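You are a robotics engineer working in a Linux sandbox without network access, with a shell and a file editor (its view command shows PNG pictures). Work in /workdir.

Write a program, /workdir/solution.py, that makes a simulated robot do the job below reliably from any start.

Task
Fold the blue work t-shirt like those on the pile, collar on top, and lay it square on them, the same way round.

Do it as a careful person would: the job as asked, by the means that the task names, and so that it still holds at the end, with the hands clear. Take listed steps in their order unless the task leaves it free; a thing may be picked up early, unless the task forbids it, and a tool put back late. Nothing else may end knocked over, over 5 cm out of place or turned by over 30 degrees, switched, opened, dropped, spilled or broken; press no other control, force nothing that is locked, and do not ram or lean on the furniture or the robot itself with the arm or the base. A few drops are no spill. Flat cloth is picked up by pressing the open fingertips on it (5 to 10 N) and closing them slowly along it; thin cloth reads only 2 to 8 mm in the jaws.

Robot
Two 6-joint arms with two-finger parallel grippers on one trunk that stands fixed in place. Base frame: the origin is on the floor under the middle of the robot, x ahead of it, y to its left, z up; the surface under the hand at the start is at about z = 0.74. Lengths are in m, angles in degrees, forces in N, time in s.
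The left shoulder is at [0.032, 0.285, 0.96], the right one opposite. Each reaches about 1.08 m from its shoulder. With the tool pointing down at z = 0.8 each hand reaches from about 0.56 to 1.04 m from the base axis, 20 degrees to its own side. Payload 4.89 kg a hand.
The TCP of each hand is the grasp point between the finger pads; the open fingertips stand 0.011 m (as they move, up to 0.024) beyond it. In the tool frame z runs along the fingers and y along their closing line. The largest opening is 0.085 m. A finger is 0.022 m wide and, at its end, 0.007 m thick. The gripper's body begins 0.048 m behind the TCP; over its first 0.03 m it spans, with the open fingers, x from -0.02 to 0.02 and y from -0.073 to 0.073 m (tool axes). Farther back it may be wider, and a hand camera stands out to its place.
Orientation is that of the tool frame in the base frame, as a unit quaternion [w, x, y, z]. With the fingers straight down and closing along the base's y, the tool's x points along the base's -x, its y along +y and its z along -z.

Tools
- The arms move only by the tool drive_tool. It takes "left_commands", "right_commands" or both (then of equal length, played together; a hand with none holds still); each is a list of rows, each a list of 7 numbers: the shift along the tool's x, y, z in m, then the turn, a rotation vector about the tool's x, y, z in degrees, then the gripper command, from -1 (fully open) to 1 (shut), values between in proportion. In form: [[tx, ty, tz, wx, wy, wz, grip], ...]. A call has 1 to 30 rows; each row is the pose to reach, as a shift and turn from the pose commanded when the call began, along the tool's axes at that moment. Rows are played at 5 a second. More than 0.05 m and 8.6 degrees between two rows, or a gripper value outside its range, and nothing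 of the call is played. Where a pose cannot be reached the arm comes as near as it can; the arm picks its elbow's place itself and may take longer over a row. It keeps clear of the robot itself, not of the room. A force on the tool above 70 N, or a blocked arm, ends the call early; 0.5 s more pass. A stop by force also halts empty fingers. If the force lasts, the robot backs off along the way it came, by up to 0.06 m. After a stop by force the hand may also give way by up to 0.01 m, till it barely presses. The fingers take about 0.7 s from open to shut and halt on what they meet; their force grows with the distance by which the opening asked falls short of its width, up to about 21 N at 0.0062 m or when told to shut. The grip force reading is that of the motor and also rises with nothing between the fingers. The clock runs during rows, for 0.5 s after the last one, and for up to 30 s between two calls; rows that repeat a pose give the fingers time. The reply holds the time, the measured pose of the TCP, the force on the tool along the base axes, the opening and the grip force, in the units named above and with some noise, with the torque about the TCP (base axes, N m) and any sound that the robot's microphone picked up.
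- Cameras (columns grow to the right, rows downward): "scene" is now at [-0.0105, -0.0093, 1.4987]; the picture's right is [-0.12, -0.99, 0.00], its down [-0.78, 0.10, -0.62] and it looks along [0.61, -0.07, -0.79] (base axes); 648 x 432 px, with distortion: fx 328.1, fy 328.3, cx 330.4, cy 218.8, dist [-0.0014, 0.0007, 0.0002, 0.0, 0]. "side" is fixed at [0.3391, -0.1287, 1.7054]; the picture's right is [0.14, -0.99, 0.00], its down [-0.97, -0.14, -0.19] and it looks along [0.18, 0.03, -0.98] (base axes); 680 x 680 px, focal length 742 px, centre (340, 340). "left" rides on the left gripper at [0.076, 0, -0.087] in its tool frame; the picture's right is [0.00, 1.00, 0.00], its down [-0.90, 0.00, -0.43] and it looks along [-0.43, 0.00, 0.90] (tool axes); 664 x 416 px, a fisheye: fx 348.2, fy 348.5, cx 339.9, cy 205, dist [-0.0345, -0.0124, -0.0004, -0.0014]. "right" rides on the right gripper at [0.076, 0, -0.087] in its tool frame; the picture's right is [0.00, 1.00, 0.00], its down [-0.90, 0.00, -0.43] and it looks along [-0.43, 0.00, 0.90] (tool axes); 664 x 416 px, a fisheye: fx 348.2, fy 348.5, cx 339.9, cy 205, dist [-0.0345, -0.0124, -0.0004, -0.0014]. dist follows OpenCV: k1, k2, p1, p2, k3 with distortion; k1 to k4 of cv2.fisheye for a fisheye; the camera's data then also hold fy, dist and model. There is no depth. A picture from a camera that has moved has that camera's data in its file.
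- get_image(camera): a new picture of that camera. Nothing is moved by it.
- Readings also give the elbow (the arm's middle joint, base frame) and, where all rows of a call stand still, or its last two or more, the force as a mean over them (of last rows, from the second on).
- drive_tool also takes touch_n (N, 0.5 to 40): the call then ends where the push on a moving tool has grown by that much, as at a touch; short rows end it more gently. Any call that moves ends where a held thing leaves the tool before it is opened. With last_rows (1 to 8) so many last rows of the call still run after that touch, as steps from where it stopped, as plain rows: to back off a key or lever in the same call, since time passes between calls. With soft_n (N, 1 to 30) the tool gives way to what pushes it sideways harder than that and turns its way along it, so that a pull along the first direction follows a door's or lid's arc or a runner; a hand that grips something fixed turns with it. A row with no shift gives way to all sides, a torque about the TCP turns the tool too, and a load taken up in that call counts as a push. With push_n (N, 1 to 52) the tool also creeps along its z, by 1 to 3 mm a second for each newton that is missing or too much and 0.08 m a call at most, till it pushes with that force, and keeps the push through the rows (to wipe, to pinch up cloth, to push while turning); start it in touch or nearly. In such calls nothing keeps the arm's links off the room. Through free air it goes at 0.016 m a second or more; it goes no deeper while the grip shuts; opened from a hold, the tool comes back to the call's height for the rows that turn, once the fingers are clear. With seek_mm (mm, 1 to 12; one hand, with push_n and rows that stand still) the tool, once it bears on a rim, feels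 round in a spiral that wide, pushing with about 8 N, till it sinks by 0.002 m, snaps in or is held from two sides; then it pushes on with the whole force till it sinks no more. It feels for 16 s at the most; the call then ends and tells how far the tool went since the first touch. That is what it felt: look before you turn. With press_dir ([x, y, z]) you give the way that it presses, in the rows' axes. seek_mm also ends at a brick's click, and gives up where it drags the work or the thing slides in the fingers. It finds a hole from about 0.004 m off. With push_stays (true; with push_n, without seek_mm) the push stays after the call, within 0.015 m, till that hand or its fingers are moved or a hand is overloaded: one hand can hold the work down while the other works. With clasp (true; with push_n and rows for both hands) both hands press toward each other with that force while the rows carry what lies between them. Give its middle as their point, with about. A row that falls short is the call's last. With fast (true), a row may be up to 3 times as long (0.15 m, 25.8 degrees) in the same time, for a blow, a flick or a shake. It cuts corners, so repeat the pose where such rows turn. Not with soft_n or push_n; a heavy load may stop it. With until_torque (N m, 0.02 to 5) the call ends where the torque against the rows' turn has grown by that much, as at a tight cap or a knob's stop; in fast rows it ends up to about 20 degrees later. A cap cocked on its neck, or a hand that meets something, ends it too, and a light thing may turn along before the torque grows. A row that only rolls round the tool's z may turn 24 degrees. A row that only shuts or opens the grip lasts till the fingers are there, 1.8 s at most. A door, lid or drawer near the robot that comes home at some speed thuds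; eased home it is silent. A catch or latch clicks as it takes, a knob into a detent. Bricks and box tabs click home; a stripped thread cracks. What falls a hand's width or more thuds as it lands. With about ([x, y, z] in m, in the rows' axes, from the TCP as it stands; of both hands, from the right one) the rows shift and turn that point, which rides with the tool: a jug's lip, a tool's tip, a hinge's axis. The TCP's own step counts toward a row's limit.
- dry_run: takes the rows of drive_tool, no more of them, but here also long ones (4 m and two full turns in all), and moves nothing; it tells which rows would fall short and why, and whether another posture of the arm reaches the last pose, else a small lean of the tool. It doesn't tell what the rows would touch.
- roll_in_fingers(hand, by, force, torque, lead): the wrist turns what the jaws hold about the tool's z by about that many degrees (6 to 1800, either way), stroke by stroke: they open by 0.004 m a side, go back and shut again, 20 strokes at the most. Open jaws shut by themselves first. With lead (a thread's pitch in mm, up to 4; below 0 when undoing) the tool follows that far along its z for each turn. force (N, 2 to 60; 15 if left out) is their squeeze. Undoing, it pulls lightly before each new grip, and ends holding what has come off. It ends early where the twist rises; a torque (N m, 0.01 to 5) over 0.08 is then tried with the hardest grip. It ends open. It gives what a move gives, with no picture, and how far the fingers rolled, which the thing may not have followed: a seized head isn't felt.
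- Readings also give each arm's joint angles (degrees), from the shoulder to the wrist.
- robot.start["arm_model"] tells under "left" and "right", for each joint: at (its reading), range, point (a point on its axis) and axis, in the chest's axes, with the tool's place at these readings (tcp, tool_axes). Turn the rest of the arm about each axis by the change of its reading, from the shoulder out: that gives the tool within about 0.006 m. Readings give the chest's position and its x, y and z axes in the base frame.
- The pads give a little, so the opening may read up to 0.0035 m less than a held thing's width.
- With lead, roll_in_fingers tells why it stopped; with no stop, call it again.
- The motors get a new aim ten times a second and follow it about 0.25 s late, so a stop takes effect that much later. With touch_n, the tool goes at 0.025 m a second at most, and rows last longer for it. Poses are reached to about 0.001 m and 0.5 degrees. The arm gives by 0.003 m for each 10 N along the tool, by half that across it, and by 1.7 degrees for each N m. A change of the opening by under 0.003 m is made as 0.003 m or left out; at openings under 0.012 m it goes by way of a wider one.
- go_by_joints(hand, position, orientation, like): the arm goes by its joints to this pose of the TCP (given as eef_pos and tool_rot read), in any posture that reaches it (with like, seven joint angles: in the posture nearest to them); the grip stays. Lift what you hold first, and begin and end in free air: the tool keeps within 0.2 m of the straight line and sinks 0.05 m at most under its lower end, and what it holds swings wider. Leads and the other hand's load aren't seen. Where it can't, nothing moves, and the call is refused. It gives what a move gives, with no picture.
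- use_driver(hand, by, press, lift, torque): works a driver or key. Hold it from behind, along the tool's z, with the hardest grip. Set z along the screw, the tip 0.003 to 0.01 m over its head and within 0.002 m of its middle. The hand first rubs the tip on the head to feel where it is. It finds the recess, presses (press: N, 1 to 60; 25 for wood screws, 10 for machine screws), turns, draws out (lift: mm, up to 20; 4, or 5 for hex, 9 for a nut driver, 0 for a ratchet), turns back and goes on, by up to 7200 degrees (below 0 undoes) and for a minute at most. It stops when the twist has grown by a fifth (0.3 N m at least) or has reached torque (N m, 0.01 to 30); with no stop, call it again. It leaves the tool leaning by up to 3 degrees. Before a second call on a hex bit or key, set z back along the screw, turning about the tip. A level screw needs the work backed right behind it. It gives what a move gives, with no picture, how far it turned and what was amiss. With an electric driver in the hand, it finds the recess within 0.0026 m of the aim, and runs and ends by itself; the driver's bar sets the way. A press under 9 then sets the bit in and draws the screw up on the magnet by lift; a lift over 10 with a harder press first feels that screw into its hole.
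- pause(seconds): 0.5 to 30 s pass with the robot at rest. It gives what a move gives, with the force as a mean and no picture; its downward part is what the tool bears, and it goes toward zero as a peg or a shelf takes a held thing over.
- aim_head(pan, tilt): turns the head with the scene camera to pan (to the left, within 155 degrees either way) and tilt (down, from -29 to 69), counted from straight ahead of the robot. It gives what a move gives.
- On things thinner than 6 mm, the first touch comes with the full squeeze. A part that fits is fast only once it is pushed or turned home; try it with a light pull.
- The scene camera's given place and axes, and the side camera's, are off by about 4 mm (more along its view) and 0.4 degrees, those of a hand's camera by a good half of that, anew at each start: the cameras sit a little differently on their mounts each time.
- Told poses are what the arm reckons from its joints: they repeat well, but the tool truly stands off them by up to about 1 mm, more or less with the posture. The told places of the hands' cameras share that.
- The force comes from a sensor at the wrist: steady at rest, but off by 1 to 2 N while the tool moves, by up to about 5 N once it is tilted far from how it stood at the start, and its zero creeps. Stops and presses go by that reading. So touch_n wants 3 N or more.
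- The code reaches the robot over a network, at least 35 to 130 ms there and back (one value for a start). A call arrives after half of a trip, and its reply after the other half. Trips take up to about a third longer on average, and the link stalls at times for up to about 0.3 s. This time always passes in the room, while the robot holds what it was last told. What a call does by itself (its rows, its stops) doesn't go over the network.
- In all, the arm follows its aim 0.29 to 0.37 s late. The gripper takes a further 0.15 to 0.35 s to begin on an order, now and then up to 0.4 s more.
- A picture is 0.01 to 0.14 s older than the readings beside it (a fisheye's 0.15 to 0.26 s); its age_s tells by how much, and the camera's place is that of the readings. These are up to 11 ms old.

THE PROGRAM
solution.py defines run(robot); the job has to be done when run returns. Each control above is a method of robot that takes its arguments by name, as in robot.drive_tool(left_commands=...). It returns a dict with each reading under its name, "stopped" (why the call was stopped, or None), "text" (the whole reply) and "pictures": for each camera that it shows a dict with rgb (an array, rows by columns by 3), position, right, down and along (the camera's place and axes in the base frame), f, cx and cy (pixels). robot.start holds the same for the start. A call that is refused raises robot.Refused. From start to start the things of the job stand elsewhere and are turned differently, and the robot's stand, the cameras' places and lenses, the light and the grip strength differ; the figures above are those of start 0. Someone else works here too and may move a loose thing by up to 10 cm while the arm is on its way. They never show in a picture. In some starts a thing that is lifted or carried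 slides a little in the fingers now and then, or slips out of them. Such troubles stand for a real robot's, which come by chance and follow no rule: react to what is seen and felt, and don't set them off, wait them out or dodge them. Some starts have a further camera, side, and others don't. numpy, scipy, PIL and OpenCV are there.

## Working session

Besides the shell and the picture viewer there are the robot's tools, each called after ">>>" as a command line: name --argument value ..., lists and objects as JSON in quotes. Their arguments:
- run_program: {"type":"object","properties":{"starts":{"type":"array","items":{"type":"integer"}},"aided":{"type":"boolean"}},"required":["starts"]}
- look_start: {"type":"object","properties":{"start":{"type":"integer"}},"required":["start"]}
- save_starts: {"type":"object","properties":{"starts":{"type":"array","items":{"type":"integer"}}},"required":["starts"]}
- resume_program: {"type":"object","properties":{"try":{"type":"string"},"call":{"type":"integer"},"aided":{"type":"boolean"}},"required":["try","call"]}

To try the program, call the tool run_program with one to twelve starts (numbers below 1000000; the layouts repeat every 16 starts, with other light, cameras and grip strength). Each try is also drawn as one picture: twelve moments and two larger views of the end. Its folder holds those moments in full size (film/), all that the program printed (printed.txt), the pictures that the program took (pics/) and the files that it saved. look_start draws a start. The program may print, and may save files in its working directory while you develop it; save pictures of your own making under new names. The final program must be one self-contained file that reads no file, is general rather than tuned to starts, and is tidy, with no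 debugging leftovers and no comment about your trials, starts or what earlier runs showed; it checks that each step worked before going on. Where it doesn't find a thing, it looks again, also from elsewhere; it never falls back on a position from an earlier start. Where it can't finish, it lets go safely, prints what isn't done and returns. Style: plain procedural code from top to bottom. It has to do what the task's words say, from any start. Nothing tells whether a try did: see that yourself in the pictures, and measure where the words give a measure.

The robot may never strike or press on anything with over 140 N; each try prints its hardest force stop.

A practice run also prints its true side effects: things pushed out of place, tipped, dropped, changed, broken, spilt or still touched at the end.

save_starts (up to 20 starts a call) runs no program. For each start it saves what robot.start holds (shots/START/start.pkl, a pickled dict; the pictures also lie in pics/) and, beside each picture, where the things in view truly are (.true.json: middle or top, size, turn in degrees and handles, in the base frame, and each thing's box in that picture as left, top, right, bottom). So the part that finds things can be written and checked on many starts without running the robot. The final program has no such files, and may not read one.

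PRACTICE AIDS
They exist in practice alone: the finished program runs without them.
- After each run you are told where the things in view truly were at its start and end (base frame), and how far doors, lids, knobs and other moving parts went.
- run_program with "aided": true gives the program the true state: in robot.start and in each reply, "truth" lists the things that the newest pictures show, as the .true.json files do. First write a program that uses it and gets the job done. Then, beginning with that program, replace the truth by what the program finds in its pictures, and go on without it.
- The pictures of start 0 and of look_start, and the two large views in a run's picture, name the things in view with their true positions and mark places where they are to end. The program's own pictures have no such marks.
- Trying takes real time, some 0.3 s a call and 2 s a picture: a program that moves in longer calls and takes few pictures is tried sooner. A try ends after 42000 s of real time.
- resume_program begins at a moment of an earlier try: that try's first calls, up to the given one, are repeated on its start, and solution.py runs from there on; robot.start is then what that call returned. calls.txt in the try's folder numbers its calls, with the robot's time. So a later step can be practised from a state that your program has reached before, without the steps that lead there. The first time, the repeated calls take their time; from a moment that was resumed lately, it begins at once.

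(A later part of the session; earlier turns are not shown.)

```bash
cd /workdir && cat sim/bot.py && sed -n 1,110p sim/cloth.py && cat sim/r1.py sim/r3.py sim/r4.py real.py laid2.py
```

```text
"""Stand-in robot with my own cloth; runs solution.py closed loop."""
import pickle, sys, os, copy, time, json, glob, inspect, numpy as np, cv2
sys.path.insert(0,'/workdir/sim')
from scipy.spatial.transform import Rotation, Slerp
from rig import *
PILES={0:(0.542,-0.512,-89),1:(0.465,-0.241,-71),2:(0.532,-0.461,-87),3:(0.775,-0.39,-92),4:(0.81,-0.41,-75),5:(0.538,-0.479,-95),6:(0.538,-0.295,-103),7:(0.562,-0.878,-107),8:(0.42,-0.468,-83),9:(0.607,-0.564,-104),10:(0.64,-0.262,-100),11:(0.626,-0.464,-73),12:(0.745,-0.48,-82),13:(0.592,-0.432,-77),14:(0.727,-0.581,-73),15:(0.574,-0.375,-77)}
HEAPS=[(0.54,-0.075),(0.53,0.131),(0.553,0.116),(0.806,0.199),(0.699,0.151),(0.486,0.077),(0.563,0.177),(0.563,-0.425),(0.531,0.072),(0.567,-0.054),(0.629,0.141),(0.591,0.018),(0.705,0.064),(0.548,-0.001),(0.704,-0.127),(0.524,0.122)]
BENCH=[(.26,.74),(.20,.93),(.25,.84),(.55,.94),(.50,.89),(.21,.78),(.26,.8),(.31,.40),(.21,.80),(.36,.74),(.30,.94),(.31,.83),(.40,.79),(.25,.80),(.40,.69),(.25,.8)]
class Refused(Exception): pass
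def load(path='/workdir/solution.py'):
    G={}; exec(compile(open(path).read(),'<solution>','exec'),G); return G
def params(seed):
    g=np.random.default_rng(seed+1000); lu=lambda a,b:float(np.exp(g.uniform(np.log(a),np.log(b))))
    return dict(stretch=lu(120,400),shear=lu(40,150),bend=lu(1e-6,8e-6),mu=g.uniform(0.5,0.9),mu_self=g.uniform(0.4,0.9),drag=g.uniform(1.5,3.5))
def heap(seed):
    f=f'/tmp/heap{seed}.npy'
    if not os.path.exists(f):
        g=np.random.default_rng(seed); r=Rig(bend=2e-5,mu_self=0.9); c=r.c; c.flat([0,0,g.uniform(0,360)],g.random()<0.5)
        r.pinch({'left':(c.point((g.uniform(-.2,.2),g.uniform(0.08,0.6))),0)}); r.go(left=[0,0,1.5],speed=0.5); r.wait(1)
        r.go(left=[*g.uniform(-.06,.06,2),0.82],speed=0.5); r.release(wait=2); np.save(f,c.X-[*(c.X.min(0)+c.X.max(0))[:2]/2,0])
    return np.load(f)
class Bot:
    Refused=Refused
    def __init__(s,G,seed,**par):
        s.G=G; s.seed=seed; k=s.k=seed%16; s.rng=np.random.default_rng(seed); s.par={**params(seed),**par}; s.c=c=Cloth(**s.par)
        s.start=pickle.load(open(f'/workdir/shots/{k}/start.pkl','rb')); s.pile=np.array(PILES[k])+[0,0,90]; s.home=s.pile.copy(); c.pile(s.pile)
        s.bench={'front':BENCH[k][0],'back':BENCH[k][0]+0.79,'left':BENCH[k][1],'right':s.pile[1]-0.47}; c.e['PAR'][8:10]=BENCH[k]
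        c.X[:]=heap(seed)+[*HEAPS[k],0]; c.advance(200)
        s.t=0; s.P={}; s.w={h:0.085 for h in H}; s.grips={}; s.w0={}; s.F={h:np.zeros(3) for h in H}; s.calls=0; s.film=[]; s.warn=[]
        for h in H:
            w,x,y,z=s.start[h+'_tool_rot']; s.P[h]=(np.array(s.start[h+'_eef_pos']),Rotation.from_quat([x,y,z,w]).as_matrix())
        s.aim=dict(s.P); s.want=dict(s.w); s.slip=0
        s.cams=copy.deepcopy(s.start['pictures']); s.gaze=s.start['head pan, tilt']; s.err={n:(s.rng.normal(0,0.002,3)*q,Rotation.from_rotvec(s.rng.normal(0,0.25,3)*q,degrees=True).as_matrix()) for n,q in(('scene',1),('side',1),('left',.55),('right',.55))}
        s.restart()
    def restart(s): s.start={**s.start,**s.reply({n:s.get_image(n)['pictures'][n] for n in('scene','left','right')})}
    def truth(s):
        p=lambda *uv:s.c.point(uv).round(3).tolist()
        return [{'name':'blue','centre':[*HEAPS[s.k],0.78],'own_corners':[p(-.22,.64),p(.22,.64),p(-.345,.19),p(.345,.19)],'neck':p(0,.025),'top_z':round(float(s.c.X[:,2].max()),3)},{'name':'folded','centre':s.pile[:2].tolist(),'yaw':s.pile[2]-90}]
    def reply(s,pics={},stopped=None):
        r={'stopped':stopped,'time_s':s.t,'text':'','pictures':pics,'truth':s.truth() if pics else []}
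        for h,(p,R) in s.P.items():
            x,y,z,w=Rotation.from_matrix(R).as_quat()
            r.update({h+'_eef_pos':p.copy(),h+'_tool_rot':[w,x,y,z],h+'_grip_width':round(max(s.w[h],0.004 if s.grips.get(h) else 0),4),h+'_wrist_force':s.F[h].round(1).tolist()})
        return r
    def tip(s,h): p,R=s.P[h]; return p+R[:,2]*s.G['fingertip'](s.w[h])
    def floor(s,xy):
        a=np.radians(s.pile[2]); d=xy[:2]-s.pile[:2]
        return 0.779 if abs(d@[np.cos(a),np.sin(a)])<0.186 and abs(d@[-np.sin(a),np.cos(a)])<0.143 else T
    def sync(s): s.c.set_pins([(k,w) for h in s.grips for k,w,*_ in s.grips[h]])
    def tick(s):
        for h in H:
            (p,R),(pa,Ra)=s.P[h],s.aim[h]; q=0.33; old=s.tip(h)
            if np.abs(pa-p).max()+np.abs(Ra-R).max()>1e-6:
                s.P[h]=(p+(pa-p)*q,R@Rotation.from_rotvec(Rotation.from_matrix(R.T@Ra).as_rotvec()*q).as_matrix())
            dw=np.clip(s.want[h]-s.w[h],-0.004,0.004); tip=s.tip(h); R=s.P[h][1]; fl=s.floor(tip); low=tip[2]-0.011*abs(R[2,0])-fl
            if dw<-1e-4 and h not in s.grips and low<0.005 and s.want[h]<s.w[h]-0.003:
                yaw=s.G['yaw_of'](R); a=np.radians(yaw); Y=R.T@np.array([[np.cos(a),-np.sin(a),0],[np.sin(a),np.cos(a),0],[0,0,1]]); base=np.array([*tip[:2],fl])
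                s.grips[h]=[(k,w,Y@l[0]+R.T@(base-tip),Y@l[1]+R.T@(base-tip)) for k,w,l in grab(s.c,base,yaw,s.w[h])]; s.w0[h]=s.w[h]; s.sync()
            if h in s.grips and dw>1e-4 and s.w[h]>0.008 and (low>0.003 or s.w[h]>=s.w0[h]-0.002 or s.want[h]-s.w[h]<0.0045): del s.grips[h]; s.sync()
            if s.grips.get(h) and tip[2]>T+0.1 and s.rng.random()<s.slip*0.04: s.grips[h]=[]; s.sync(); s.warn.append(f'slip {h} {s.t:.0f}')
            s.w[h]+=dw; tip=s.tip(h)
            if tip[2]<0.765:
                a=np.radians(s.pile[2]); ax,ay=np.array([np.cos(a),np.sin(a)]),np.array([-np.sin(a),np.cos(a)])
                f=np.array([tip[:2]+R[:2,1]*g*(s.w[h]/2+0.004) for g in(-1,1)])-s.pile[:2]; u,v=f@ax,f@ay; pen=0.154-np.abs(v)
                if (np.abs(u)<0.186).all() and pen.max()>0:
                    if pen.max()>0.03: s.warn.append(f'{h} hit the pile {s.t:.0f}')
                    else:
                        sg=-np.sign(v[0]); shift=ay*sg*pen.max(); turn=np.degrees((pen[1]-pen[0])*sg/(u[1]-u[0]+1e-9))*(abs(u[1]-u[0])>0.05)*0.3*(pen.min()>-0.01)
                        on=s.c.X[:,2]>0.777; on&=np.linalg.norm(s.c.X[:,:2]-s.pile[:2],axis=1)<0.28
                        if on.mean()>0.8: b=np.radians(turn); s.c.X[:,:2]=(s.c.X[:,:2]-s.pile[:2])@np.array([[np.cos(b),np.sin(b)],[-np.sin(b),np.cos(b)]])+s.pile[:2]+shift
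                        s.pile=s.pile+[*shift,turn]; s.c.pile(s.pile)
        goal=[]
        for h in s.grips:
            q=np.clip(1-s.w[h]/s.w0[h],0,1); tip=s.tip(h); goal+=[tip+s.P[h][1]@(a+(b-a)*q) for _,_,a,b in s.grips[h]]
        goal=np.array(goal).reshape(-1,3)
        if len(goal): goal[:,2]=np.maximum(goal[:,2],[s.floor(g)+0.0013 for g in goal])
        f=s.c.advance(10,goal); i=0; s.F={h:np.zeros(3) for h in H}
        for h in s.grips: s.F[h]=f[i:i+len(s.grips[h])].sum(0).astype(float); i+=len(s.grips[h])
        s.t+=0.04
    def idle(s,t):
        for _ in range(int(round(t/0.04))): s.tick()
    def drive_tool(s,left_commands=None,right_commands=None,fast=False,touch_n=None,**k):
        cm={h:c for h,c in (('left',left_commands),('right',right_commands)) if c}; G=s.G
        assert len({len(c) for c in cm.values()})==1
        n=len(next(iter(cm.values()))); assert 1<=n<=30
        P0=dict(s.aim); lim=3 if fast else 1; F0=dict(s.F); why=None; s.idle(0.12)
        for i in range(n):
            legs={}; dur=0.2
            for h,c in cm.items():
                p0,R0=P0[h]; p=p0+R0@np.array(c[i][:3]); R=R0@Rotation.from_rotvec(c[i][3:6],degrees=True).as_matrix()
                spin=Rotation.from_matrix(s.aim[h][1].T@R).as_rotvec(); d=np.linalg.norm(p-s.aim[h][0]); a=np.degrees(np.linalg.norm(spin))
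                if d>0.05*lim+1e-3 or a>8.6*lim+0.2: raise Refused(f'row {i} {h} {d:.3f} {a:.1f}')
                legs[h]=(*s.aim[h],p,spin); s.want[h]=(1-c[i][6])/2*0.085; po=G['posture'](h,p,R)
                if touch_n: dur=max(dur,d/0.025)
                if d<0.012 and abs(s.want[h]-s.w[h])>0.004: dur=max(dur,0.2+abs(s.want[h]-s.w[h])/0.1)
                if po['span']>0.817 or po['span']<0.15 or abs(po['roll'])>178: s.warn.append(f"reach {h} {p.round(3)} {po['span']:.3f} {po['roll']:.0f} {s.where()}")
            m=int(round(dur/0.04))
            for q in np.arange(1,m+1)/m:
                for h,(p0,R0,p,spin) in legs.items(): s.aim[h]=(p0+(p-p0)*q,R0@Rotation.from_rotvec(spin*q).as_matrix())
                s.tick()
                if touch_n and any(-(s.F[h]-F0[h])@G['unit'](l[2]-l[0])>touch_n*0.7 for h,l in legs.items()): why='touch'; break
            cl=G['gap'](*(G['beads'](G['limbs'](h,*s.aim[h],s.w[h])) for h in H))
            if cl<0.003: s.warn.append(f'clearance {cl:.3f} {s.aim["left"][0].round(2)} {s.aim["right"][0].round(2)} {s.where()}')
            if why: break
        s.idle(0.6); s.calls+=1
        for h in H: s.P[h]=s.aim[h]
        return s.reply(stopped=why)
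    def where(s): return '>'.join(f.function for f in inspect.stack(0)[::-1] if f.filename=='<solution>')
    def aim_head(s,pan,tilt): s.gaze=(pan,tilt); s.idle(1.2); return s.reply()
    def pause(s,seconds): s.idle(seconds); return s.reply()
    def get_image(s,camera):
        G=s.G; told=dict(s.cams[camera])
        if camera=='scene':
            pan,tilt=np.radians(s.gaze); al=np.array([np.cos(pan)*np.cos(tilt),np.sin(pan)*np.cos(tilt),-np.sin(tilt)]); ri=np.array([np.sin(pan),-np.cos(pan),0])
            told.update(along=al,right=ri,down=np.cross(al,ri))
        elif camera in s.P:
            p,R=s.P[camera]; told.update(position=p+R@[0.076,0,-0.087],right=R@[0,1,0],down=R@[-0.903,0,-0.43],along=R@[-0.43,0,0.903])
        c=dict(told); dp,dR=s.err[camera]; c['position']=np.array(c['position'])+dp
        for a in('right','down','along'): c[a]=dR@c[a]
        Hh,W=c['rgb'].shape[:2]
        if ('rays',camera) not in s.cams: s.cams['rays',camera]=G['rays']({**c,'right':[1,0,0],'down':[0,1,0],'along':[0,0,1]},*np.meshgrid(np.arange(W,dtype=float),np.arange(Hh,dtype=float))).astype('f4')
        d=s.cams['rays',camera]@np.array([c['right'],c['down'],c['along']],'f4'); o=c['position']; dz=np.minimum(d[...,2],-1e-3)
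        hit=lambda z:(o[0]+(z-o[2])/dz*d[...,0],o[1]+(z-o[2])/dz*d[...,1])
        im=np.zeros((Hh,W,3),'u1'); im[:]=(90,90,85); x,y=hit(T); b=s.bench; on=(x>b['front'])&(x<b['back'])&(y<b['left'])&(y>b['right'])
        im[on]=(150,145,115); zb=np.where(on,dz/(T-0.002-o[2]),0).astype('f4'); a=np.radians(s.pile[2])
        for z in (0.745,0.76,0.775):
            x,y=hit(z); x=x-s.pile[0]; y=y-s.pile[1]; u,v=x*np.cos(a)+y*np.sin(a),y*np.cos(a)-x*np.sin(a)
            m=(u>-0.186)&(np.abs(v)<0.143); m[m]=u[m]<0.186-np.interp(np.abs(v[m]),*PATTERN[:6].T)
            im[m]=TEX[((0.186-u[m])*1000).astype(int),(350-v[m]*1000).astype(int)] if z>0.77 else BLUE; zb[m]=dz[m]/(z-o[2])
        u,v,_=G['project'](c,s.c.X); rel=s.c.X-o; s.c.draw(im,u,v,np.where(rel@c['along']>0.25*np.linalg.norm(rel,axis=1),1/np.linalg.norm(rel,axis=1),0),zb)
        told['rgb']=im; s.idle(0.2)
        return s.reply({camera:told})
    def snap(s,label,centre=None,size=1.0,px=330,kind='top'):
        s.film.append((s.c.view((s.c.X.min(0)+s.c.X.max(0))[:2 if kind=='top' else 3]/2 if centre is None else np.array(centre),size,px,kind),f'{s.seed} {label} {s.t:.0f}'))
def hook(G,name,before=None,after=None):
    f=G[name]
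    def g(*a,**k):
        if before: before(*a)
        r=f(*a,**k)
        if after: after(r,*a)
        return r
    G[name]=g
def batch(fn,seeds,cols=6,path='/workdir/v/m0.png'):
    import multiprocessing as mp
    cv2.setNumThreads(1)
    with mp.get_context('fork').Pool(2) as pool: out=pool.map(fn,seeds,1)
    ims=[];lab=[]
    for film,text in out:
        print(text); film=film[:cols] if cols>0 else film
        if cols>0 and film: film=film+[(film[0][0]*0,'')]*(cols-len(film))
        ims+=[f[0] for f in film]; lab+=[f[1] for f in film]
    if ims: sheet(ims,abs(cols),path,lab)
    return out
def prepare(seed,**par):
    os.makedirs(f'/tmp/s{seed}',exist_ok=True); os.chdir(f'/tmp/s{seed}'); os.system('rm -f *')
    G=load(); b=Bot(G,seed,**par); S=G['S']; G['watch']=lambda *a,**k:None
    def survey(): S['pile']=b.pile.copy(); S['bench']=dict(b.bench); return b.c.X.mean(0)[:2].astype(float)
    G['survey']=survey
    return G,b,S
def score(b,pile=None):
    """size and edge errors of the folded shirt against the pile (cm), fill of its box, height"""
    c=b.c; pile=b.pile if pile is None else pile; a=np.radians(pile[2]); d=c.X[:,:2]-pile[:2]; u,v=d@[np.cos(a),np.sin(a)],d@[-np.sin(a),np.cos(a)]
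    im=c.view(pile[:2],0.6,300,bg=(0,0,0)); o=c.e['OUT'][:90000].reshape(300,300,4); m=o[...,3]!=0; box=cv2.minAreaRect(np.argwhere(m).astype('f4'))
    n=c.point((0,0.025))[:2]-pile[:2]
    return f"far {100*(u.max()-.186):+.1f} near {100*(-u.min()-.186):+.1f} left {100*(v.max()-.143):+.1f} right {100*(-v.min()-.143):+.1f} neck {100*(n@[-np.sin(a),np.cos(a)]):+.1f} fill {m.sum()/np.prod(box[1]):.2f} front {(o[...,3]<0).sum()/m.sum():.2f} top {100*(c.X[:,2].max()-0.779):.1f}"
"""A small XPBD cloth of my own, for trying manoeuvres offline."""
import numpy as np, cv2, os
from jit import Module
T=0.74
SRC='''
def boxes(margin):
    m=PAR[0]*ONE
    for k in range(NP):
        a=X[PR[k*3]]
        b=X[PR[k*3+1]]
        c=X[PR[k*3+2]]
        LO[k]=min(a,b,c)-m
        HI[k]=max(a,b,c)+m+WONE
def add(a,b,c,d,w:f,n:f,mu:f):
    k=CNT[0]
    if k<MAXC:
        CI[k*4]=a
        CI[k*4+1]=b
        CI[k*4+2]=c
        CI[k*4+3]=d
        CW[k]=w
        CN[k]=n
        CNT[0]=k+1
def vt(v,t):
    a=PR[t*3]
    b=PR[t*3+1]
    c=PR[t*3+2]
    if v==a or v==b or v==c: return
    e1=X[b]-X[a]
    e2=X[c]-X[a]
    p=X[v]-X[a]
    n=cross(e1,e2)
    nn=dot(n,n)+1e-14
    u=dot(cross(p,e2),n)/nn
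    w=dot(cross(e1,p),n)/nn
    if u<-0.05 or w<-0.05 or u+w>1.05: return
    n=n/sqrt(nn)
    d=dot(p,n)
    if abs(d)>PAR[1]: return
    if d<0.0: n=-n
    add(v,a,b,c,EX-EY*(1-u-w)-EZ*u-WONE*w,n,0.0)
def ee(s,t):
    a=PR[s*3]
    b=PR[s*3+1]
    c=PR[t*3]
    d=PR[t*3+1]
    if a==c or a==d or b==c or b==d: return
    u=X[b]-X[a]
    v=X[d]-X[c]
    r=X[a]-X[c]
    uu=dot(u,u)
    vv=dot(v,v)
    uv=dot(u,v)
    den=uu*vv-uv*uv
    if den<0.01*uu*vv: return
    ur=dot(u,r)
    vr=dot(v,r)
    p=(uv*vr-vv*ur)/den
    q=(uu*vr-uv*ur)/den
    if p<-0.03 or p>1.03 or q<-0.03 or q>1.03: return
    n=cross(u,v)/sqrt(den)
    h=dot(r,n)
    if abs(h)>PAR[1]: return
    if h<0.0: n=-n
    add(a,b,c,d,EX*(1-p)+EY*p-EZ*(1-q)-WONE*q,n,0.0)
def sweep(axis):
    CNT[0]=0
    for i in range(NE):
        s=OE[i]
        lo=LO[s]
        hi=HI[s]
        end=HIF[s*4+axis]
        for j in range(i+1,NE):
            t=OE[j]
            if LOF[t*4+axis]>end: break
            if (less(LO[t],hi)&less(lo,HI[t]))==15: ee(s,t)
    first=0
    for i in range(NT):
        s=OT[i]
        lo=LO[s]
        hi=HI[s]
        end=HIF[s*4+axis]
        for j in range(first,NV):
            if HIF[OV[j]*4+axis]>LOF[s*4+axis]: break
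            first=j
        for j in range(first,NV):
            t=OV[j]
            if LOF[t*4+axis]>end: break
            if (less(LO[t],hi)&less(lo,HI[t]))==15: vt(t,s)
def touch(i,n:f,depth:f,mu:f):
    d=X[i]-P[i]
    d=d-n*dot(d,n)
    X[i]+=n*depth-d*min(1.0,mu*depth/sqrt(dot(d,d)+1e-18))
def steps(count):
    dt=PAR[2]
    for it in range(count):
        for i in range(NV):
            P[i]=X[i]
            FO[i]=-EZ*9.81
        for k in range(NB):
            w=BW[k]
            a=BI[k*4]
            b=BI[k*4+1]
            c=BI[k*4+2]
            d=BI[k*4+3]
            f=(X[a]*w.x+X[b]*w.y+X[c]*w.z+X[d]*w.w)*PAR[3]
            f+=(V[a]*w.x+V[b]*w.y+V[c]*w.z+V[d]*w.w)*PAR[10]
            FO[a]-=f*w.x
            FO[b]-=f*w.y
            FO[c]-=f*w.z
from bot import *
import traceback
def one(seed):
    G,b,S=prepare(seed); t0=time.time()
    for n in ('lay_end','inspect_side'): hook(G,n,after=lambda r,*a,n=n:b.snap(n,size=1.0,px=250))
    for n in ('inspect_strip','inspect_packet'): hook(G,n,after=lambda r,*a,n=n:b.snap(n,size=0.75,px=250))
    try: G['run'](b)
    except Exception: b.warn.insert(0,traceback.format_exc()[-400:])
    b.snap('end',b.pile[:2],0.6,250); return b.film[-8:],f'{seed} t={b.t:.0f} lays={S["lays"]} real={time.time()-t0:.0f} {score(b)} {b.warn[:2]}'
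batch(one,[int(a) for a in sys.argv[1:]],8)
from bot import *
import traceback
def one(seed):
    G,b,S=prepare(seed); t0=time.time(); orig=G['first_grip'],G['second_grip']
    def first():
        G['first_grip']=orig[0]
        G['withdraw'](G['HANDS'])
        x=max(b.bench['front']+0.1,0.45); y=G['work_y'](0.7); b.c.flat([x+0.64,y,180],seed//16%2==1); b.c.still=0
        return G['take_hold']({'left':(np.array([x,y+0.22]),G['heading'](-45),0.045),'right':(np.array([x,y-0.22]),G['heading'](45),0.045)})
    def second(h): G['second_grip']=orig[1]; S['newer']='left'; return 0.41
    G['first_grip'],G['second_grip']=first,second; hook(G,'spread_out',before=lambda:S.update(rounds=3))
    for n in ('lay_end','hem_to_side','inspect_side'): hook(G,n,after=lambda r,*a,n=n:b.snap(n,size=1.0,px=250))
    for n in ('inspect_strip','inspect_packet'): hook(G,n,after=lambda r,*a,n=n:b.snap(n,size=0.75,px=250))
    try: G['run'](b)
    except Exception: b.warn.insert(0,traceback.format_exc()[-400:])
    b.snap('end',b.pile[:2],0.6,250); return b.film[:4]+b.film[4:][-4:],f'{seed} t={b.t:.0f} lays={S["lays"]} real={time.time()-t0:.0f} {score(b)} {b.warn[:2]}'
batch(one,[int(a) for a in sys.argv[1:]],8)
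from bot import *
import traceback
def one(seed):
    G,b,S=prepare(seed); t0=time.time()
    def spread():
        G['withdraw'](G['HANDS']); top=max(G['left_end'](S['pile'])+0.06,min(-0.28,S['bench']['left']-0.7))
        c=b.c; a,d=c.U[:,0].copy(),c.U[:,1]; z=np.full(len(a),T+0.0013); h=0.14
        for s in (1,-1):
            m=s*a>h; z[m]+=0.003+0.003*(s<0)*np.clip((np.abs(c.U[m,0])-0.17)/0.04,0,1); a[m]=s*2*h-a[m]
        x=G['strip_x'](); c.X[:,0]=x+a; c.X[:,1]=top+d; c.X[:,2]=z; c.V[:]=0; c.still=0; b.idle(1); S['shirt']=np.array([x,top+0.3]); return [np.array([x,top,90.])]
    G['spread_out']=spread; G['fold_near_side']=lambda f:f
    if len(sys.argv)>1 and '=' in sys.argv[1]: hook(G,'pile_in_reach',before=lambda *a:S.update(eval(sys.argv[1].replace('=',':'))))
    for n in ('inspect_packet',): hook(G,n,after=lambda r,*a,n=n:b.snap(n,size=0.6,px=250))
    try: G['run'](b)
    except Exception: b.warn.insert(0,traceback.format_exc()[-400:])
    tr=[l for l in open('log.txt') if l.startswith(('TROUBLE','pile goal','variant'))]
    b.snap('end',b.pile[:2],0.6,250); b.film+=b.film[-1:]; return b.film[:2],f'{seed} t={b.t:.0f} real={time.time()-t0:.0f} {score(b)} home {(b.pile-b.home).round(3)} {b.warn[:2]} {tr[1:]} {S["roll"],S["chest twist"],S["waist twist"]}'
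batch(one,[int(a) for a in sys.argv[1:] if '=' not in a],-8)
"""load real pictures of a try for offline checks"""
import pickle,glob,json,cv2,numpy as np,os
def load():
    G={}; exec(''.join(open('/workdir/dev/'+f+'.py').read() for f in 'core shape survey grip spread fold'.split()),G); G['note']=lambda *a:None; return G
def pic(G,run,n):
    f=glob.glob(f'{run}/p{n:03d}_*.pkl')[0]; d=pickle.load(open(f,'rb')); S=G['S']; S.update(now=d['now'],pile=d['pile'],bench=d['bench'],jaw={})
    cam=d['camera']; js=sorted(glob.glob(f'{run}/pics/*_{cam}.json')); js=[j for j in js if 'true' not in j]
    k=sum(1 for g in glob.glob(f'{run}/p*_{cam}.pkl') if os.path.basename(g)<os.path.basename(f)); j=js[k]
    c=json.load(open(j)); c['rgb']=cv2.imread(j[:-4]+'png')[...,::-1].copy()
    assert np.allclose(c['position'],d['pos'],atol=2e-3),(j,c['position'],d['pos'])
    os.makedirs('/tmp/junk',exist_ok=True); w=os.getcwd(); os.chdir('/tmp/junk')
    for a in('position','right','down','along'): c[a]=np.array(c[a])
    p=G['picture'](cam,{'pictures':{cam:c}}); os.chdir(w); return p,d
import sys,glob,cv2,numpy as np,os
run=sys.argv[1]; ks=sys.argv[2:]
ims=[]
for k in ks:
    row=[]
    for f in sorted(glob.glob(f'runs/{run}_start{k}/d*.png')):
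        if 'head_' in f or 'side_' in f or 'left_' in f or 'right_' in f or 'onpile' in f: continue
        im=cv2.imread(f)[30:350,130:520]
        im=np.clip(im.astype(float)*1.35,0,255).astype('u1')
        cv2.putText(im,k+' '+os.path.basename(f)[:-4],(5,18),0,0.6,(0,0,255),2); row.append(im)
    while len(row)%5: row.append(row[0]*0)
    ims+=row
cv2.imwrite('v/m0.png',np.vstack([np.hstack(ims[i:i+5]) for i in range(0,len(ims),5)]))
```

```bash
cd /workdir && ls runs | head -80; ls runs/014_start2 | head -80; grep -v "^t=" runs/014_start2/log.txt | cut -c1-220 | head -90
```

```text
002_start0
003_start0
004_start0
004_start13
004_start5
004_start9
005_start0
005_start11
005_start13
005_start5
005_start8
006_start12
007_start0
007_start11
007_start13
007_start15
007_start2
007_start5
007_start8
007_start9
008_start0
008_start1
008_start10
008_start14
008_start3
008_start4
008_start7
008_start8
009_start0
009_start14
009_start2
009_start9
010_start0
010_start14
010_start2
010_start9
011_start0
011_start1
011_start11
011_start13
011_start14
011_start15
011_start2
011_start3
011_start5
011_start6
011_start8
011_start9
012_start12
012_start14
012_start3
012_start4
013_start0
013_start1
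013_start11
013_start13
013_start14
013_start2
013_start3
013_start5
013_start6
013_start7
013_start8
013_start9
014_start0
014_start1
014_start11
014_start13
014_start14
014_start2
014_start3
014_start5
014_start6
014_start7
014_start8
014_start9
015_start0
016_start1
calls.txt
d001_blunt.png
d002_hem_lay.png
d003_collar.png
d004_blunt.png
d005_blunt.png
d006_hem_lay.png
d007_collar.png
d008_flat.png
d009_pulled.png
d010_head_near.png
d011_side_near.png
d012_strip.png
d013_head_trouble.png
d014_side_trouble.png
film
film.png
log.txt
p001_scene.pkl
p002_left.pkl
p003_right.pkl
p004_scene.pkl
p005_scene.pkl
p006_right.pkl
p007_scene.pkl
p008_left.pkl
p009_left.pkl
p010_scene.pkl
p011_scene.pkl
p012_right.pkl
p013_scene.pkl
p014_scene.pkl
p015_left.pkl
p016_right.pkl
p017_scene.pkl
p018_scene.pkl
p019_right.pkl
p020_right.pkl
p021_scene.pkl
p022_scene.pkl
p023_right.pkl
p024_scene.pkl
p025_scene.pkl
p026_left.pkl
p027_right.pkl
p028_scene.pkl
p029_scene.pkl
p030_left.pkl
p031_right.pkl
p032_scene.pkl
p033_scene.pkl
p034_right.pkl
p035_right.pkl
p036_scene.pkl
p037_right.pkl
p038_left.pkl
p039_right.pkl
p040_left.pkl
p041_scene.pkl
p042_scene.pkl
p043_right.pkl
p044_left.pkl
p045_left.pkl
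p046_right.pkl
p047_scene.pkl
pics
printed.txt
solution.py
variant 2 {'first': 'left', 'hold': 0.165, 'taut': 4.0, 'roll': 0, 'last pinch': 0.04, 'chest twist': 90, 'waist twist': 0}
   truth scene [[0.413, 0.092, 0.742], [0.545, 0.132, 0.741], [0.512, 0.008, 0.743], [0.456, 0.154, 0.741]] [0.682, 0.172, 0.749] 0.13 0.881
   pic 1 scene
   truth left [[0.413, 0.092, 0.742], [0.545, 0.132, 0.741], [0.512, 0.008, 0.743], [0.456, 0.154, 0.741]] [0.682, 0.172, 0.749] 0.13 0.881
   pic 2 left
   truth right [[0.413, 0.092, 0.742], [0.545, 0.132, 0.741], [0.512, 0.008, 0.743], [0.456, 0.154, 0.741]] [0.682, 0.172, 0.749] 0.13 0.881
   pic 3 right
   truth scene [[0.413, 0.092, 0.742], [0.545, 0.132, 0.741], [0.512, 0.008, 0.743], [0.456, 0.154, 0.741]] [0.682, 0.172, 0.749] 0.13 0.881
   pic 4 scene
   truth scene [[0.413, 0.092, 0.742], [0.545, 0.132, 0.741], [0.512, 0.008, 0.743], [0.456, 0.154, 0.741]] [0.682, 0.172, 0.749] 0.13 0.881
   pic 5 scene
   truth right [[0.413, 0.092, 0.742], [0.545, 0.132, 0.741], [0.512, 0.008, 0.743], [0.456, 0.154, 0.741]] [0.682, 0.172, 0.749] 0.13 0.881
   pic 6 right
survey [([0.524, -0.463], np.float64(0.094)), ([0.546, 0.121], np.float64(0.038))] [0.939, 0.719]
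lead 0.009 475
pile [0.529, -0.463, 1.931] bench {'front': 0.256, 'back': 1.036, 'left': 0.841, 'right': -0.869}
pile goal [0.529, -0.463, 1.931]
   truth scene [[0.413, 0.092, 0.742], [0.545, 0.132, 0.741], [0.512, 0.008, 0.743], [0.456, 0.154, 0.741]] [0.682, 0.172, 0.749] 0.13 0.881
   pic 7 scene
   truth left [[0.413, 0.092, 0.742], [0.545, 0.132, 0.741], [0.512, 0.008, 0.743], [0.456, 0.154, 0.741]] [0.682, 0.172, 0.749] 0.13 0.881
   pic 8 left
tips [(-123, 64), (-167, 79), (-143, 28), (173, 66), (-78, 17), (-48, 27), (151, 23), (9, 82), (-27, 16), (19, 103), (104, 30), (73, 33), (42, 24), (19, -12)]
   truth left [[0.413, 0.092, 0.742], [0.545, 0.132, 0.741], [0.512, 0.008, 0.743], [0.456, 0.154, 0.741]] [0.682, 0.172, 0.749] 0.13 0.881
   pic 9 left
target left [0.493, 0.024] [0.99, 0.14] 0.02 -> [0.513, 0.028] [0.997, 0.072]
   truth scene [[0.518, 0.136, 1.238], [0.533, 0.1, 1.446], [0.641, 0.066, 0.965], [0.542, 0.078, 0.863]] [0.644, 0.1, 0.888] 0.07 1.56
   pic 10 scene
hanging 0.744 0 0.0
   truth scene [[0.502, 0.354, 0.934], [0.515, 0.311, 1.139], [0.642, 0.15, 0.768], [0.465, 0.067, 0.751]] [0.641, 0.095, 0.753] 0.16 1.255
   pic 11 scene
   truth right [[0.499, 0.353, 0.934], [0.515, 0.312, 1.139], [0.642, 0.15, 0.768], [0.465, 0.067, 0.751]] [0.641, 0.095, 0.753] 0.16 1.255
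   pic 12 right
target right [0.512, 0.075] [0.0, 1.0] 0.045 -> [0.485, 0.079] [-0.087, 0.996]
   >> stopped in row 3 (left hand): the force on the tool changed by as much as was asked; the commanded pose now lies on the row's line, as far along as the tool got
   truth scene [[0.483, 0.122, 1.317], [0.538, 0.32, 1.315], [0.518, 0.163, 0.87], [0.489, -0.29, 1.371]] [0.522, -0.167, 1.047] 0.13 1.391
   pic 13 scene
hanging 0.5 231 0.716
   truth scene [[0.852, 0.189, 0.828], [0.928, 0.393, 0.824], [0.469, 0.236, 0.741], [0.861, -0.22, 0.874]] [0.645, -0.098, 0.742] 0.59 0.894
   pic 14 scene
near end [0.475, 0.247] [0.477, 0.263] [0.582, -0.051] blunt True off 0.12 left
   truth left [[0.836, 0.018, 0.746], [1.002, 0.271, 0.745], [0.482, 0.239, 0.741], [0.873, -0.293, 0.752]] [0.631, -0.111, 0.742] 0.62 0.794
   pic 15 left
   truth right [[0.836, 0.018, 0.746], [1.002, 0.271, 0.745], [0.482, 0.239, 0.741], [0.873, -0.293, 0.752]] [0.631, -0.111, 0.742] 0.62 0.794
   pic 16 right
target left [0.477, 0.263] [0.707, -0.707] 0.045 -> [0.495, 0.253] [0.766, -0.643]
target right [0.582, -0.051] [0.707, 0.707] 0.045 -> [0.581, -0.057] [0.757, 0.654]
   >> stopped in row 2 (left hand): the force on the tool changed by as much as was asked; the commanded pose now lies on the row's line, as far along as the tool got
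   truth scene [[0.632, -0.087, 0.742], [0.585, 0.123, 0.836], [0.508, 0.165, 1.368], [0.49, -0.158, 0.943]] [0.502, -0.186, 1.318] 0.11 1.396
   pic 17 scene
hanging 0.612 0 0.334
   truth scene [[0.467, -0.124, 0.742], [0.574, 0.225, 0.742], [0.963, 0.164, 0.924], [0.657, -0.166, 0.765]] [0.974, -0.185, 0.881] 0.59 0.952
   pic 18 scene
   truth right [[0.467, -0.124, 0.742], [0.571, 0.226, 0.742], [0.808, 0.257, 0.812], [0.661, -0.17, 0.771]] [0.849, -0.097, 0.761] 0.54 0.828
   pic 19 right
collar [0.464, 0.084, -27.0] error 5.482 guess [0.421, 0.0, 0.0]
   truth right [[0.467, -0.124, 0.742], [0.571, 0.226, 0.742], [0.808, 0.256, 0.812], [0.661, -0.17, 0.771]] [0.849, -0.096, 0.761] 0.54 0.829
   pic 20 right
target right [0.461, 0.165] [0.94, 0.342] 0 ->
   truth scene [[0.568, 0.15, 0.761], [0.675, 0.093, 1.002], [0.565, 0.113, 1.539], [0.639, 0.088, 0.847]] [0.505, 0.072, 1.187] 0.06 1.556
   pic 21 scene
hanging 0.732 0 0.0
   truth scene [[0.544, 0.095, 0.745], [0.587, 0.31, 0.742], [0.554, 0.323, 1.224], [0.67, 0.035, 0.761]] [0.528, 0.224, 0.869] 0.16 1.24
   pic 22 scene
   truth right [[0.544, 0.095, 0.745], [0.587, 0.31, 0.742], [0.553, 0.323, 1.224], [0.67, 0.035, 0.761]] [0.527, 0.225, 0.869] 0.16 1.24
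   pic 23 right
target right [0.584, -0.015] [0.0, 1.0] 0.045 -> [0.552, -0.002] [0.006, 1.0]
   >> stopped in row 3 (right hand): the force on the tool changed by as much as was asked; the commanded pose now lies on the row's line, as far along as the tool got
   truth scene [[0.535, -0.227, 1.326], [0.528, -0.098, 1.128], [0.503, 0.399, 1.373], [0.556, -0.216, 1.043]] [0.545, 0.142, 1.125] 0.13 1.401
   pic 24 scene
hanging 0.308 3 0.694
   truth scene [[0.707, -0.165, 0.788], [0.528, -0.038, 0.748], [0.677, 0.46, 0.829], [0.457, -0.164, 0.741]] [0.532, 0.202, 0.742] 0.39 0.861
   pic 25 scene
near end [0.463, -0.085] [0.558, 0.275] [0.466, -0.18] blunt True off -0.202 left
   truth left [[0.702, -0.178, 0.75], [0.526, -0.041, 0.748], [0.606, 0.292, 0.757], [0.454, -0.166, 0.741]] [0.539, 0.194, 0.742] 0.4 0.79
   pic 26 left
   truth right [[0.702, -0.178, 0.75], [0.526, -0.041, 0.748], [0.606, 0.292, 0.757], [0.454, -0.166, 0.741]] [0.539, 0.194, 0.742] 0.4 0.79
   pic 27 right
target left [0.558, 0.275] [0.707, -0.707] 0.045 -> [0.59, 0.273] [0.679, -0.734]
target right [0.466, -0.18] [0.707, 0.707] 0.045 -> [0.471, -0.176] [0.687, 0.727]
   >> stopped in row 2 (right hand): the force on the tool changed by as much as was asked; the commanded pose now lies on the row's line, as far along as the tool got
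   truth scene [[0.536, -0.242, 0.849], [0.535, 0.224, 0.826], [0.503, 0.278, 1.351], [0.494, -0.247, 1.365]] [0.502, 0.155, 1.36] 0.11 1.39
   pic 28 scene
hanging 0.536 0 0.508
   truth scene [[0.467, -0.217, 0.742], [0.468, 0.271, 0.742], [0.911, 0.305, 0.867], [0.901, -0.221, 0.878]] [0.905, 0.179, 0.874] 0.66 0.9
   pic 29 scene
near end [0.457, 0.041] [0.475, 0.267] [0.472, -0.202] blunt True off 0.016 right
   truth left [[0.47, -0.217, 0.742], [0.468, 0.271, 0.742], [0.965, 0.317, 0.752], [0.934, -0.16, 0.766]] [0.874, 0.189, 0.748] 0.68 0.802
   pic 30 left
   truth right [[0.47, -0.217, 0.742], [0.468, 0.271, 0.742], [0.965, 0.317, 0.752], [0.934, -0.16, 0.766]] [0.874, 0.189, 0.748] 0.68 0.802
   pic 31 right
```

```bash
cd /workdir && python3 laid2.py 014 2 && python3 -c "
import cv2
im=cv2.imread('v/m0.png'); print(im.shape)"; grep -v "^t=" runs/014_start2/log.txt | grep -v truth | grep -v "  pic" | cut -c1-260 | tail -32; sed -n 225,339p sim/cloth.py
```

```text
(640, 1950, 3)
hanging 0.612 0 0.334
collar [0.464, 0.084, -27.0] error 5.482 guess [0.421, 0.0, 0.0]
target right [0.461, 0.165] [0.94, 0.342] 0 ->
hanging 0.732 0 0.0
target right [0.584, -0.015] [0.0, 1.0] 0.045 -> [0.552, -0.002] [0.006, 1.0]
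   >> stopped in row 3 (right hand): the force on the tool changed by as much as was asked; the commanded pose now lies on the row's line, as far along as the tool got
hanging 0.308 3 0.694
near end [0.463, -0.085] [0.558, 0.275] [0.466, -0.18] blunt True off -0.202 left
target left [0.558, 0.275] [0.707, -0.707] 0.045 -> [0.59, 0.273] [0.679, -0.734]
target right [0.466, -0.18] [0.707, 0.707] 0.045 -> [0.471, -0.176] [0.687, 0.727]
   >> stopped in row 2 (right hand): the force on the tool changed by as much as was asked; the commanded pose now lies on the row's line, as far along as the tool got
hanging 0.536 0 0.508
near end [0.457, 0.041] [0.475, 0.267] [0.472, -0.202] blunt True off 0.016 right
target left [0.475, 0.267] [0.707, -0.707] 0.045 -> [0.475, 0.253] [0.461, -0.887]
target right [0.472, -0.202] [0.707, 0.707] 0.045 -> [0.482, -0.201] [0.619, 0.786]
   >> stopped in row 2 (left hand): the force on the tool changed by as much as was asked; the commanded pose now lies on the row's line, as far along as the tool got
hanging 0.644 187 0.489
collar [0.433, -0.045, 11.0] error 3.769 guess [0.43, 0.016, 0.0]
target right [0.441, 0.125] [0.857, 0.515] 0 -> [0.456, 0.134] [0.857, 0.515]
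   >> stopped in row 4 (left hand): the force on the tool changed by as much as was asked; the commanded pose now lies on the row's line, as far along as the tool got
hanging 0.56 0 0.671
collar [0.717, -0.238, 85.0] error 2.319 guess [0.725, -0.254, 90.0]
side [0.717, -0.238, 88.921] faults [0.039, 0.028, -0.004] face False
target right [0.345, -0.07] [1.0, -0.019] 0.03 -> [0.363, -0.067] [0.994, 0.107]
target left [0.497, 0.444] [0.694, -0.72] 0.03 -> [0.506, 0.428] [0.595, -0.804]
far fold [0.769, 0.092] 88.603 fit [0.604, -0.235, 88.921] reach {'left': np.float64(0.10095076157466731), 'right': np.float64(0.23115821250344365)}
strip side 1 [(0.07, 0.104), (0.12, 0.103), (0.16, 0.103), (0.21, 0.105), (0.25, 0.105), (0.46, 0.114), (0.49, 0.118), (0.53, 0.12), (0.56, 0.12), (0.6, 0.12)]
strip side -1 [(0.07, -0.133), (0.12, -0.139), (0.16, -0.14), (0.21, -0.14), (0.25, -0.137), (0.48, -0.134), (0.52, -0.134), (0.55, -0.134), (0.59, -0.131)]
strip [0.642, -0.232, 90.218] length 0.676 width 0.247
target left [0.548, -0.217] [-0.004, 1.0] 0 -> [0.548, -0.208] [-0.004, 1.0]
target right [0.725, -0.216] [-0.004, 1.0] 0 -> [0.725, -0.2] [-0.004, 1.0]
TROUBLE the chest was not folded
                        OUT[k]=o+WONE*(den/abs(den))
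'''
PATTERN=np.array([(0,0.024),(0.025,0.022),(0.05,0.014),(0.075,0),(0.21,0.06),(0.345,0.19),(0.27,0.29),(0.22,0.235),(0.22,0.64),(0,0.64)])
def mesh():
    half=[0,0.025,0.05,0.075,0.104,0.133,0.162,0.191,0.22]; xs=[-x for x in half[:0:-1]]+half
    U=[]; grid=np.zeros((23,len(xs)),int)
    for j,x in enumerate(xs):
        top=np.interp(abs(x),*PATTERN[:6].T)
        for i,y in enumerate([*np.linspace(top,0.235,8),*np.linspace(0.235,0.64,16)[1:]]): grid[i,j]=len(U); U.append((x,y))
    grids=[grid]
    for s,col in ((-1,0),(1,-1)):
        g=np.zeros((8,5),int); g[:,0]=grid[:8,col]
        for i in range(8):
            a=np.array(U[g[i,0]]); b=(PATTERN[5]+(PATTERN[6]-PATTERN[5])*i/7)*[s,1]
            for j in range(1,5): g[i,j]=len(U); U.append(tuple(a+(b-a)*j/4))
        grids.append(g)
    U=np.array(U); tris=[]; struct=set(); diag=set()
    for g in grids:
        for i in range(g.shape[0]-1):
            for j in range(g.shape[1]-1):
                a,b,c,d=g[i,j],g[i,j+1],g[i+1,j+1],g[i+1,j]
                struct|={tuple(sorted(e)) for e in((a,b),(b,c),(c,d),(d,a))}; diag|={(a,c),(b,d)}
                first=(i+j)%2 if g is grid else np.linalg.norm(U[a]-U[c])<np.linalg.norm(U[b]-U[d])
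                tris+=[(a,b,c),(a,c,d)] if first else [(a,b,d),(b,c,d)]
    tris=np.array(tris); e1,e2=U[tris[:,1]]-U[tris[:,0]],U[tris[:,2]]-U[tris[:,0]]
    flip=e1[:,0]*e2[:,1]-e1[:,1]*e2[:,0]>0; tris[flip]=tris[flip][:,::-1]   # with (across,down)->(leftward,toward) the normal is the print side
    return U,tris,sorted(struct),sorted(diag)
class Cloth:
    DT=0.0005; SUB=8
    def __init__(s,stretch=500.,shear=60.,bend=4e-6,mu=0.7,mu_self=0.6,drag=2.5,thick=0.0024):
        s.U,s.tris,struct,diag=mesh(); U=s.U; n=len(U); s.m=0.1/n
        faces={}
        for t in s.tris:
            for k in range(3): faces.setdefault(tuple(sorted((t[k],t[(k+1)%3]))),[]).append(t[(k+2)%3])
        edges=np.array(list(faces)); s.edges=edges; s.rim=[e for e,o in faces.items() if len(o)==1]; BI=[];BW=[]
        cot=lambda a,b:(a@b)/abs(a[0]*b[1]-a[1]*b[0]); area=lambda a,b:abs(a[0]*b[1]-a[1]*b[0])/2
        for (a,b),o in faces.items():
            if len(o)==2:
                c,d=o; e0,e1,e2,e3,e4=U[b]-U[a],U[c]-U[a],U[d]-U[a],U[c]-U[b],U[d]-U[b]
                c1,c2,c3,c4=cot(e0,e1),cot(e0,e2),cot(-e0,e3),cot(-e0,e4)
                w=np.array([c3+c4,c1+c2,-c1-c3,-c2-c4])*np.sqrt(3/max(area(e0,e1)+area(e0,e2),5e-4))
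                BI.append((a,b,c,d)); BW.append(w*min(1,400/np.linalg.norm(w)))
        SI=np.array(struct+diag); k=np.array([stretch]*len(struct)+[shear]*len(diag)); order=np.random.default_rng(0).permutation(len(SI)); SI,k=SI[order],k[order]
        k=k/2*s.DT**2/s.m; f4=lambda *sh:np.zeros(sh,'f4'); i4=lambda a:np.ascontiguousarray(a,'i4').ravel()
        PR=np.concatenate([np.repeat(np.arange(n)[:,None],3,1),edges[:,[0,1,1]],s.tris]); NP=len(PR); MAXC=60000
        e=s.e=dict(X=f4(n,4),P=f4(n,4),V=f4(n,4),FO=f4(n,4),PR=i4(PR),NP=NP,NV=n,NE=len(edges),NT=len(s.tris),LO=f4(NP,4),HI=f4(NP,4),PAR=f4(16),CNT=np.zeros(4,'i4'),MAXC=MAXC,
            CI=np.zeros(MAXC*4,'i4'),CW=f4(MAXC,4),CN=f4(MAXC,4),OE=np.zeros(len(edges),'i4'),OT=np.zeros(len(s.tris),'i4'),OV=np.zeros(n,'i4'),
            ONE=(1,1,1,0),WONE=(0,0,0,1),EX=(1,0,0,0),EY=(0,1,0,0),EZ=(0,0,1,0),NB=len(BI),BI=i4(BI),BW=np.array(BW,'f4'),
            NS=len(SI),SI=i4(SI),SL=np.linalg.norm(U[SI[:,0]]-U[SI[:,1]],axis=1).astype('f4'),SK=(k/(1+2*k)).astype('f4'),
            AI=np.zeros(600,'i4'),AW=f4(200,4),AP=f4(200,4),AD=f4(200,4),AF=f4(200,4),BOX=f4(3,4),SP=f4(64,4),SD=f4(64,4),SR=f4(64),
            PX=f4(n,4),AT=f4(n,4),ZB=f4(1200*1200),OUT=f4(1200*1200,4))
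        e['LOF']=e['LO'].ravel(); e['HIF']=e['HI'].ravel(); s.mod=Module(e); s.f=s.mod.compile(SRC)
        s.thick=thick; e['PAR'][:11]=[0,0,s.DT,bend/s.m,drag,thick,mu_self,mu,-9,9,bend/s.m*0.01]
        s.X=e['X'][:,:3]; s.V=e['V'][:,:3]; s.pile([9,9,0]); s.pins=[]; s.still=0
    def pile(s,p):
        a=np.radians(p[2]); s.e['BOX'][:,:2]=[p[:2],(np.cos(a),np.sin(a)),(-np.sin(a),np.cos(a))]
    def flat(s,fit,face=True,z=T+0.0013):
        a=np.radians(fit[2]); t=np.array([np.cos(a),np.sin(a)]); l=np.array([-t[1],t[0]])*(1 if face else -1)
        s.X[:,:2]=np.array(fit[:2])+s.U[:,:1]*l+s.U[:,1:]*t; s.X[:,2]=z; s.V[:]=0
    def under(s,xy,pts=None):
        """the triangles (index, weights) whose plan view holds xy"""
        Q=(s.X[:,:2] if pts is None else pts)[s.tris]; e1,e2,p=Q[:,1]-Q[:,0],Q[:,2]-Q[:,0],xy-Q[:,0]
        cr=lambda a,b:a[:,0]*b[:,1]-a[:,1]*b[:,0]; den=cr(e1,e2)+1e-12; u,v=cr(p,e2)/den,cr(e1,p)/den
        return [(k,np.array([1-u[k]-v[k],u[k],v[k]])) for k in np.flatnonzero((u>=-1e-4)&(v>=-1e-4)&(u+v<=1+1e-4))]
    def point(s,uv):
        k,w=s.under(np.array(uv)*[0.999,0.999]+[0,0.0004],s.U)[0]; return w@s.X[s.tris[k]]
    def set_pins(s,pins):
        s.pins=pins; e=s.e; e['CNT'][1]=len(pins); s.still=0
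        for i,(k,w) in enumerate(pins): e['AI'][3*i:3*i+3]=s.tris[k]; e['AW'][i,:3]=w; e['AP'][i,:3]=w@s.X[s.tris[k]]
    def advance(s,frames,goal=None,balls=None):
        """frames of 4 ms; the pins and balls go linearly to their goals; returns the pins' mean forces"""
        e=s.e; n=len(s.pins); nb=0 if balls is None else len(balls[0]); count=frames*s.SUB
        if n: e['AD'][:n,:3]=(goal-e['AP'][:n,:3])/count; e['AF'][:]=0
        e['CNT'][2]=nb
        if nb: e['SP'][:nb,:3]=balls[0]; e['SD'][:nb,:3]=(balls[1]-balls[0])/count; e['SR'][:nb]=balls[2]
        if nb or (n and np.abs(e['AD'][:n]).max()>1e-6): s.still=0
        if s.still>0.3: return np.zeros((n,3))
        before=s.X.copy(); axis=int(np.ptp(s.X,axis=0).argmax()); NV,NE=e['NV'],e['NE']
        for _ in range(frames):
            margin=min(0.006,0.001+np.sqrt(e['PAR'][11])*s.DT*s.SUB*1.5); e['PAR'][:2]=(s.thick+margin)/2,s.thick+margin
            s.f['boxes'](0); lo=e['LO'][:,axis]
            e['OV'][:]=lo[:NV].argsort(); e['OE'][:]=lo[NV:NV+NE].argsort()+NV; e['OT'][:]=lo[NV+NE:].argsort()+NV+NE
            s.f['sweep'](axis); s.f['steps'](s.SUB)
        s.still=s.still+count*s.DT if np.abs(s.X-before).max()<0.004*count*s.DT else 0
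        return -e['AF'][:n,:3]*s.m/s.DT**2/count
    def normals(s):
        Q=s.X[s.tris]; n=np.cross(Q[:,1]-Q[:,0],Q[:,2]-Q[:,0]); N=np.zeros_like(s.X)
        for k in range(3): np.add.at(N,s.tris[:,k],n)
        return N/(np.linalg.norm(N,axis=1,keepdims=True)+1e-12)
    def draw(s,im,u,v,inv,zb=None,marks=False):
        """rasterise into im; inv is the inverse distance (<=0: not drawn)"""
        e=s.e; H,W=im.shape[:2]; e['PX'][:,:3]=np.stack([u,v,inv],-1); N=s.normals()
        e['AT'][:,:2]=s.U; e['AT'][:,2]=0.5+0.5*np.abs(N@np.array([-0.5,0.35,0.79]))**1.5*1.35; e['ZB'][:H*W]=0 if zb is None else zb.ravel(); e['OUT'][:H*W]=0
        s.f['raster'](W,H); o=e['OUT'][:H*W].reshape(H,W,4); m=o[...,3]!=0; q=o[m]
        i,j=(q[:,1]*1000).astype(int).clip(0,639),(q[:,0]*1000+350).astype(int).clip(0,699); front=q[:,3]<0
        col=np.where(front[:,None],TEX[i,j],(BACK if marks else BLUE)); im[m]=(col*q[:,2:3]*(1.5 if marks else 1.1)).clip(0,255)
        if marks:
            z=e['ZB'][:H*W].reshape(H,W); uv=o[...,:2]; jump=(np.abs(uv-np.roll(uv,1,0)).sum(-1)>0.02)|(np.abs(uv-np.roll(uv,1,1)).sum(-1)>0.02); im[jump]=20
        return o
    def view(s,centre,size=1.0,px=400,kind='top',bg=(170,165,135)):
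        im=np.zeros((px,px,3),'u1'); im[:]=bg; d=s.X-np.array([*centre,T][:3]); k=px/size
        a,b,c={'top':(-d[:,1],-d[:,0],d[:,2]),'front':(-d[:,1],-d[:,2],-d[:,0]),'side':(d[:,0],-d[:,2],-d[:,1])}[kind]
        if kind=='top':
            B=s.e['BOX'][:,:2]; cs=np.array([B[0]+B[1]*.186*i+B[2]*.143*j for i,j in((1,1),(1,-1),(-1,-1),(-1,1))])-centre[:2]
            cv2.fillPoly(im,[np.round(px/2-cs[:,::-1]*k).astype(np.int32)],(120,150,120))
        else: im[int(px/2+(centre[2]-T)*k):]=(120,110,90)
        s.draw(im,px/2+a*k,px/2+b*k,1+c*0.1,marks=True); return im
BLUE=np.array([40,52,90]); BACK=np.array([75,60,85]); TEX=np.zeros((640,700,3),'u1'); TEX[:]=BLUE
cv2.ellipse(TEX,(350,0),(72,62),0,0,180,(28,38,68),5); cv2.putText(TEX,'REPAIRS',(275,252),0,1.15,(185,185,185),4)
cv2.fillPoly(TEX,[np.array([(366,125),(330,172),(348,172),(334,212),(370,160),(352,160)])],(200,160,40))
def sheet(ims,cols,path='/workdir/v/m0.png',labels=None):
    ims=[i.copy() for i in ims]
    for i,l in zip(ims,labels or []): cv2.putText(i,str(l),(4,16),0,0.5,(255,0,0),1,cv2.LINE_AA)
    while len(ims)%cols: ims.append(ims[0]*0)
    cv2.imwrite(path,np.vstack([np.hstack(ims[k:k+cols]) for k in range(0,len(ims),cols)])[...,::-1])
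```

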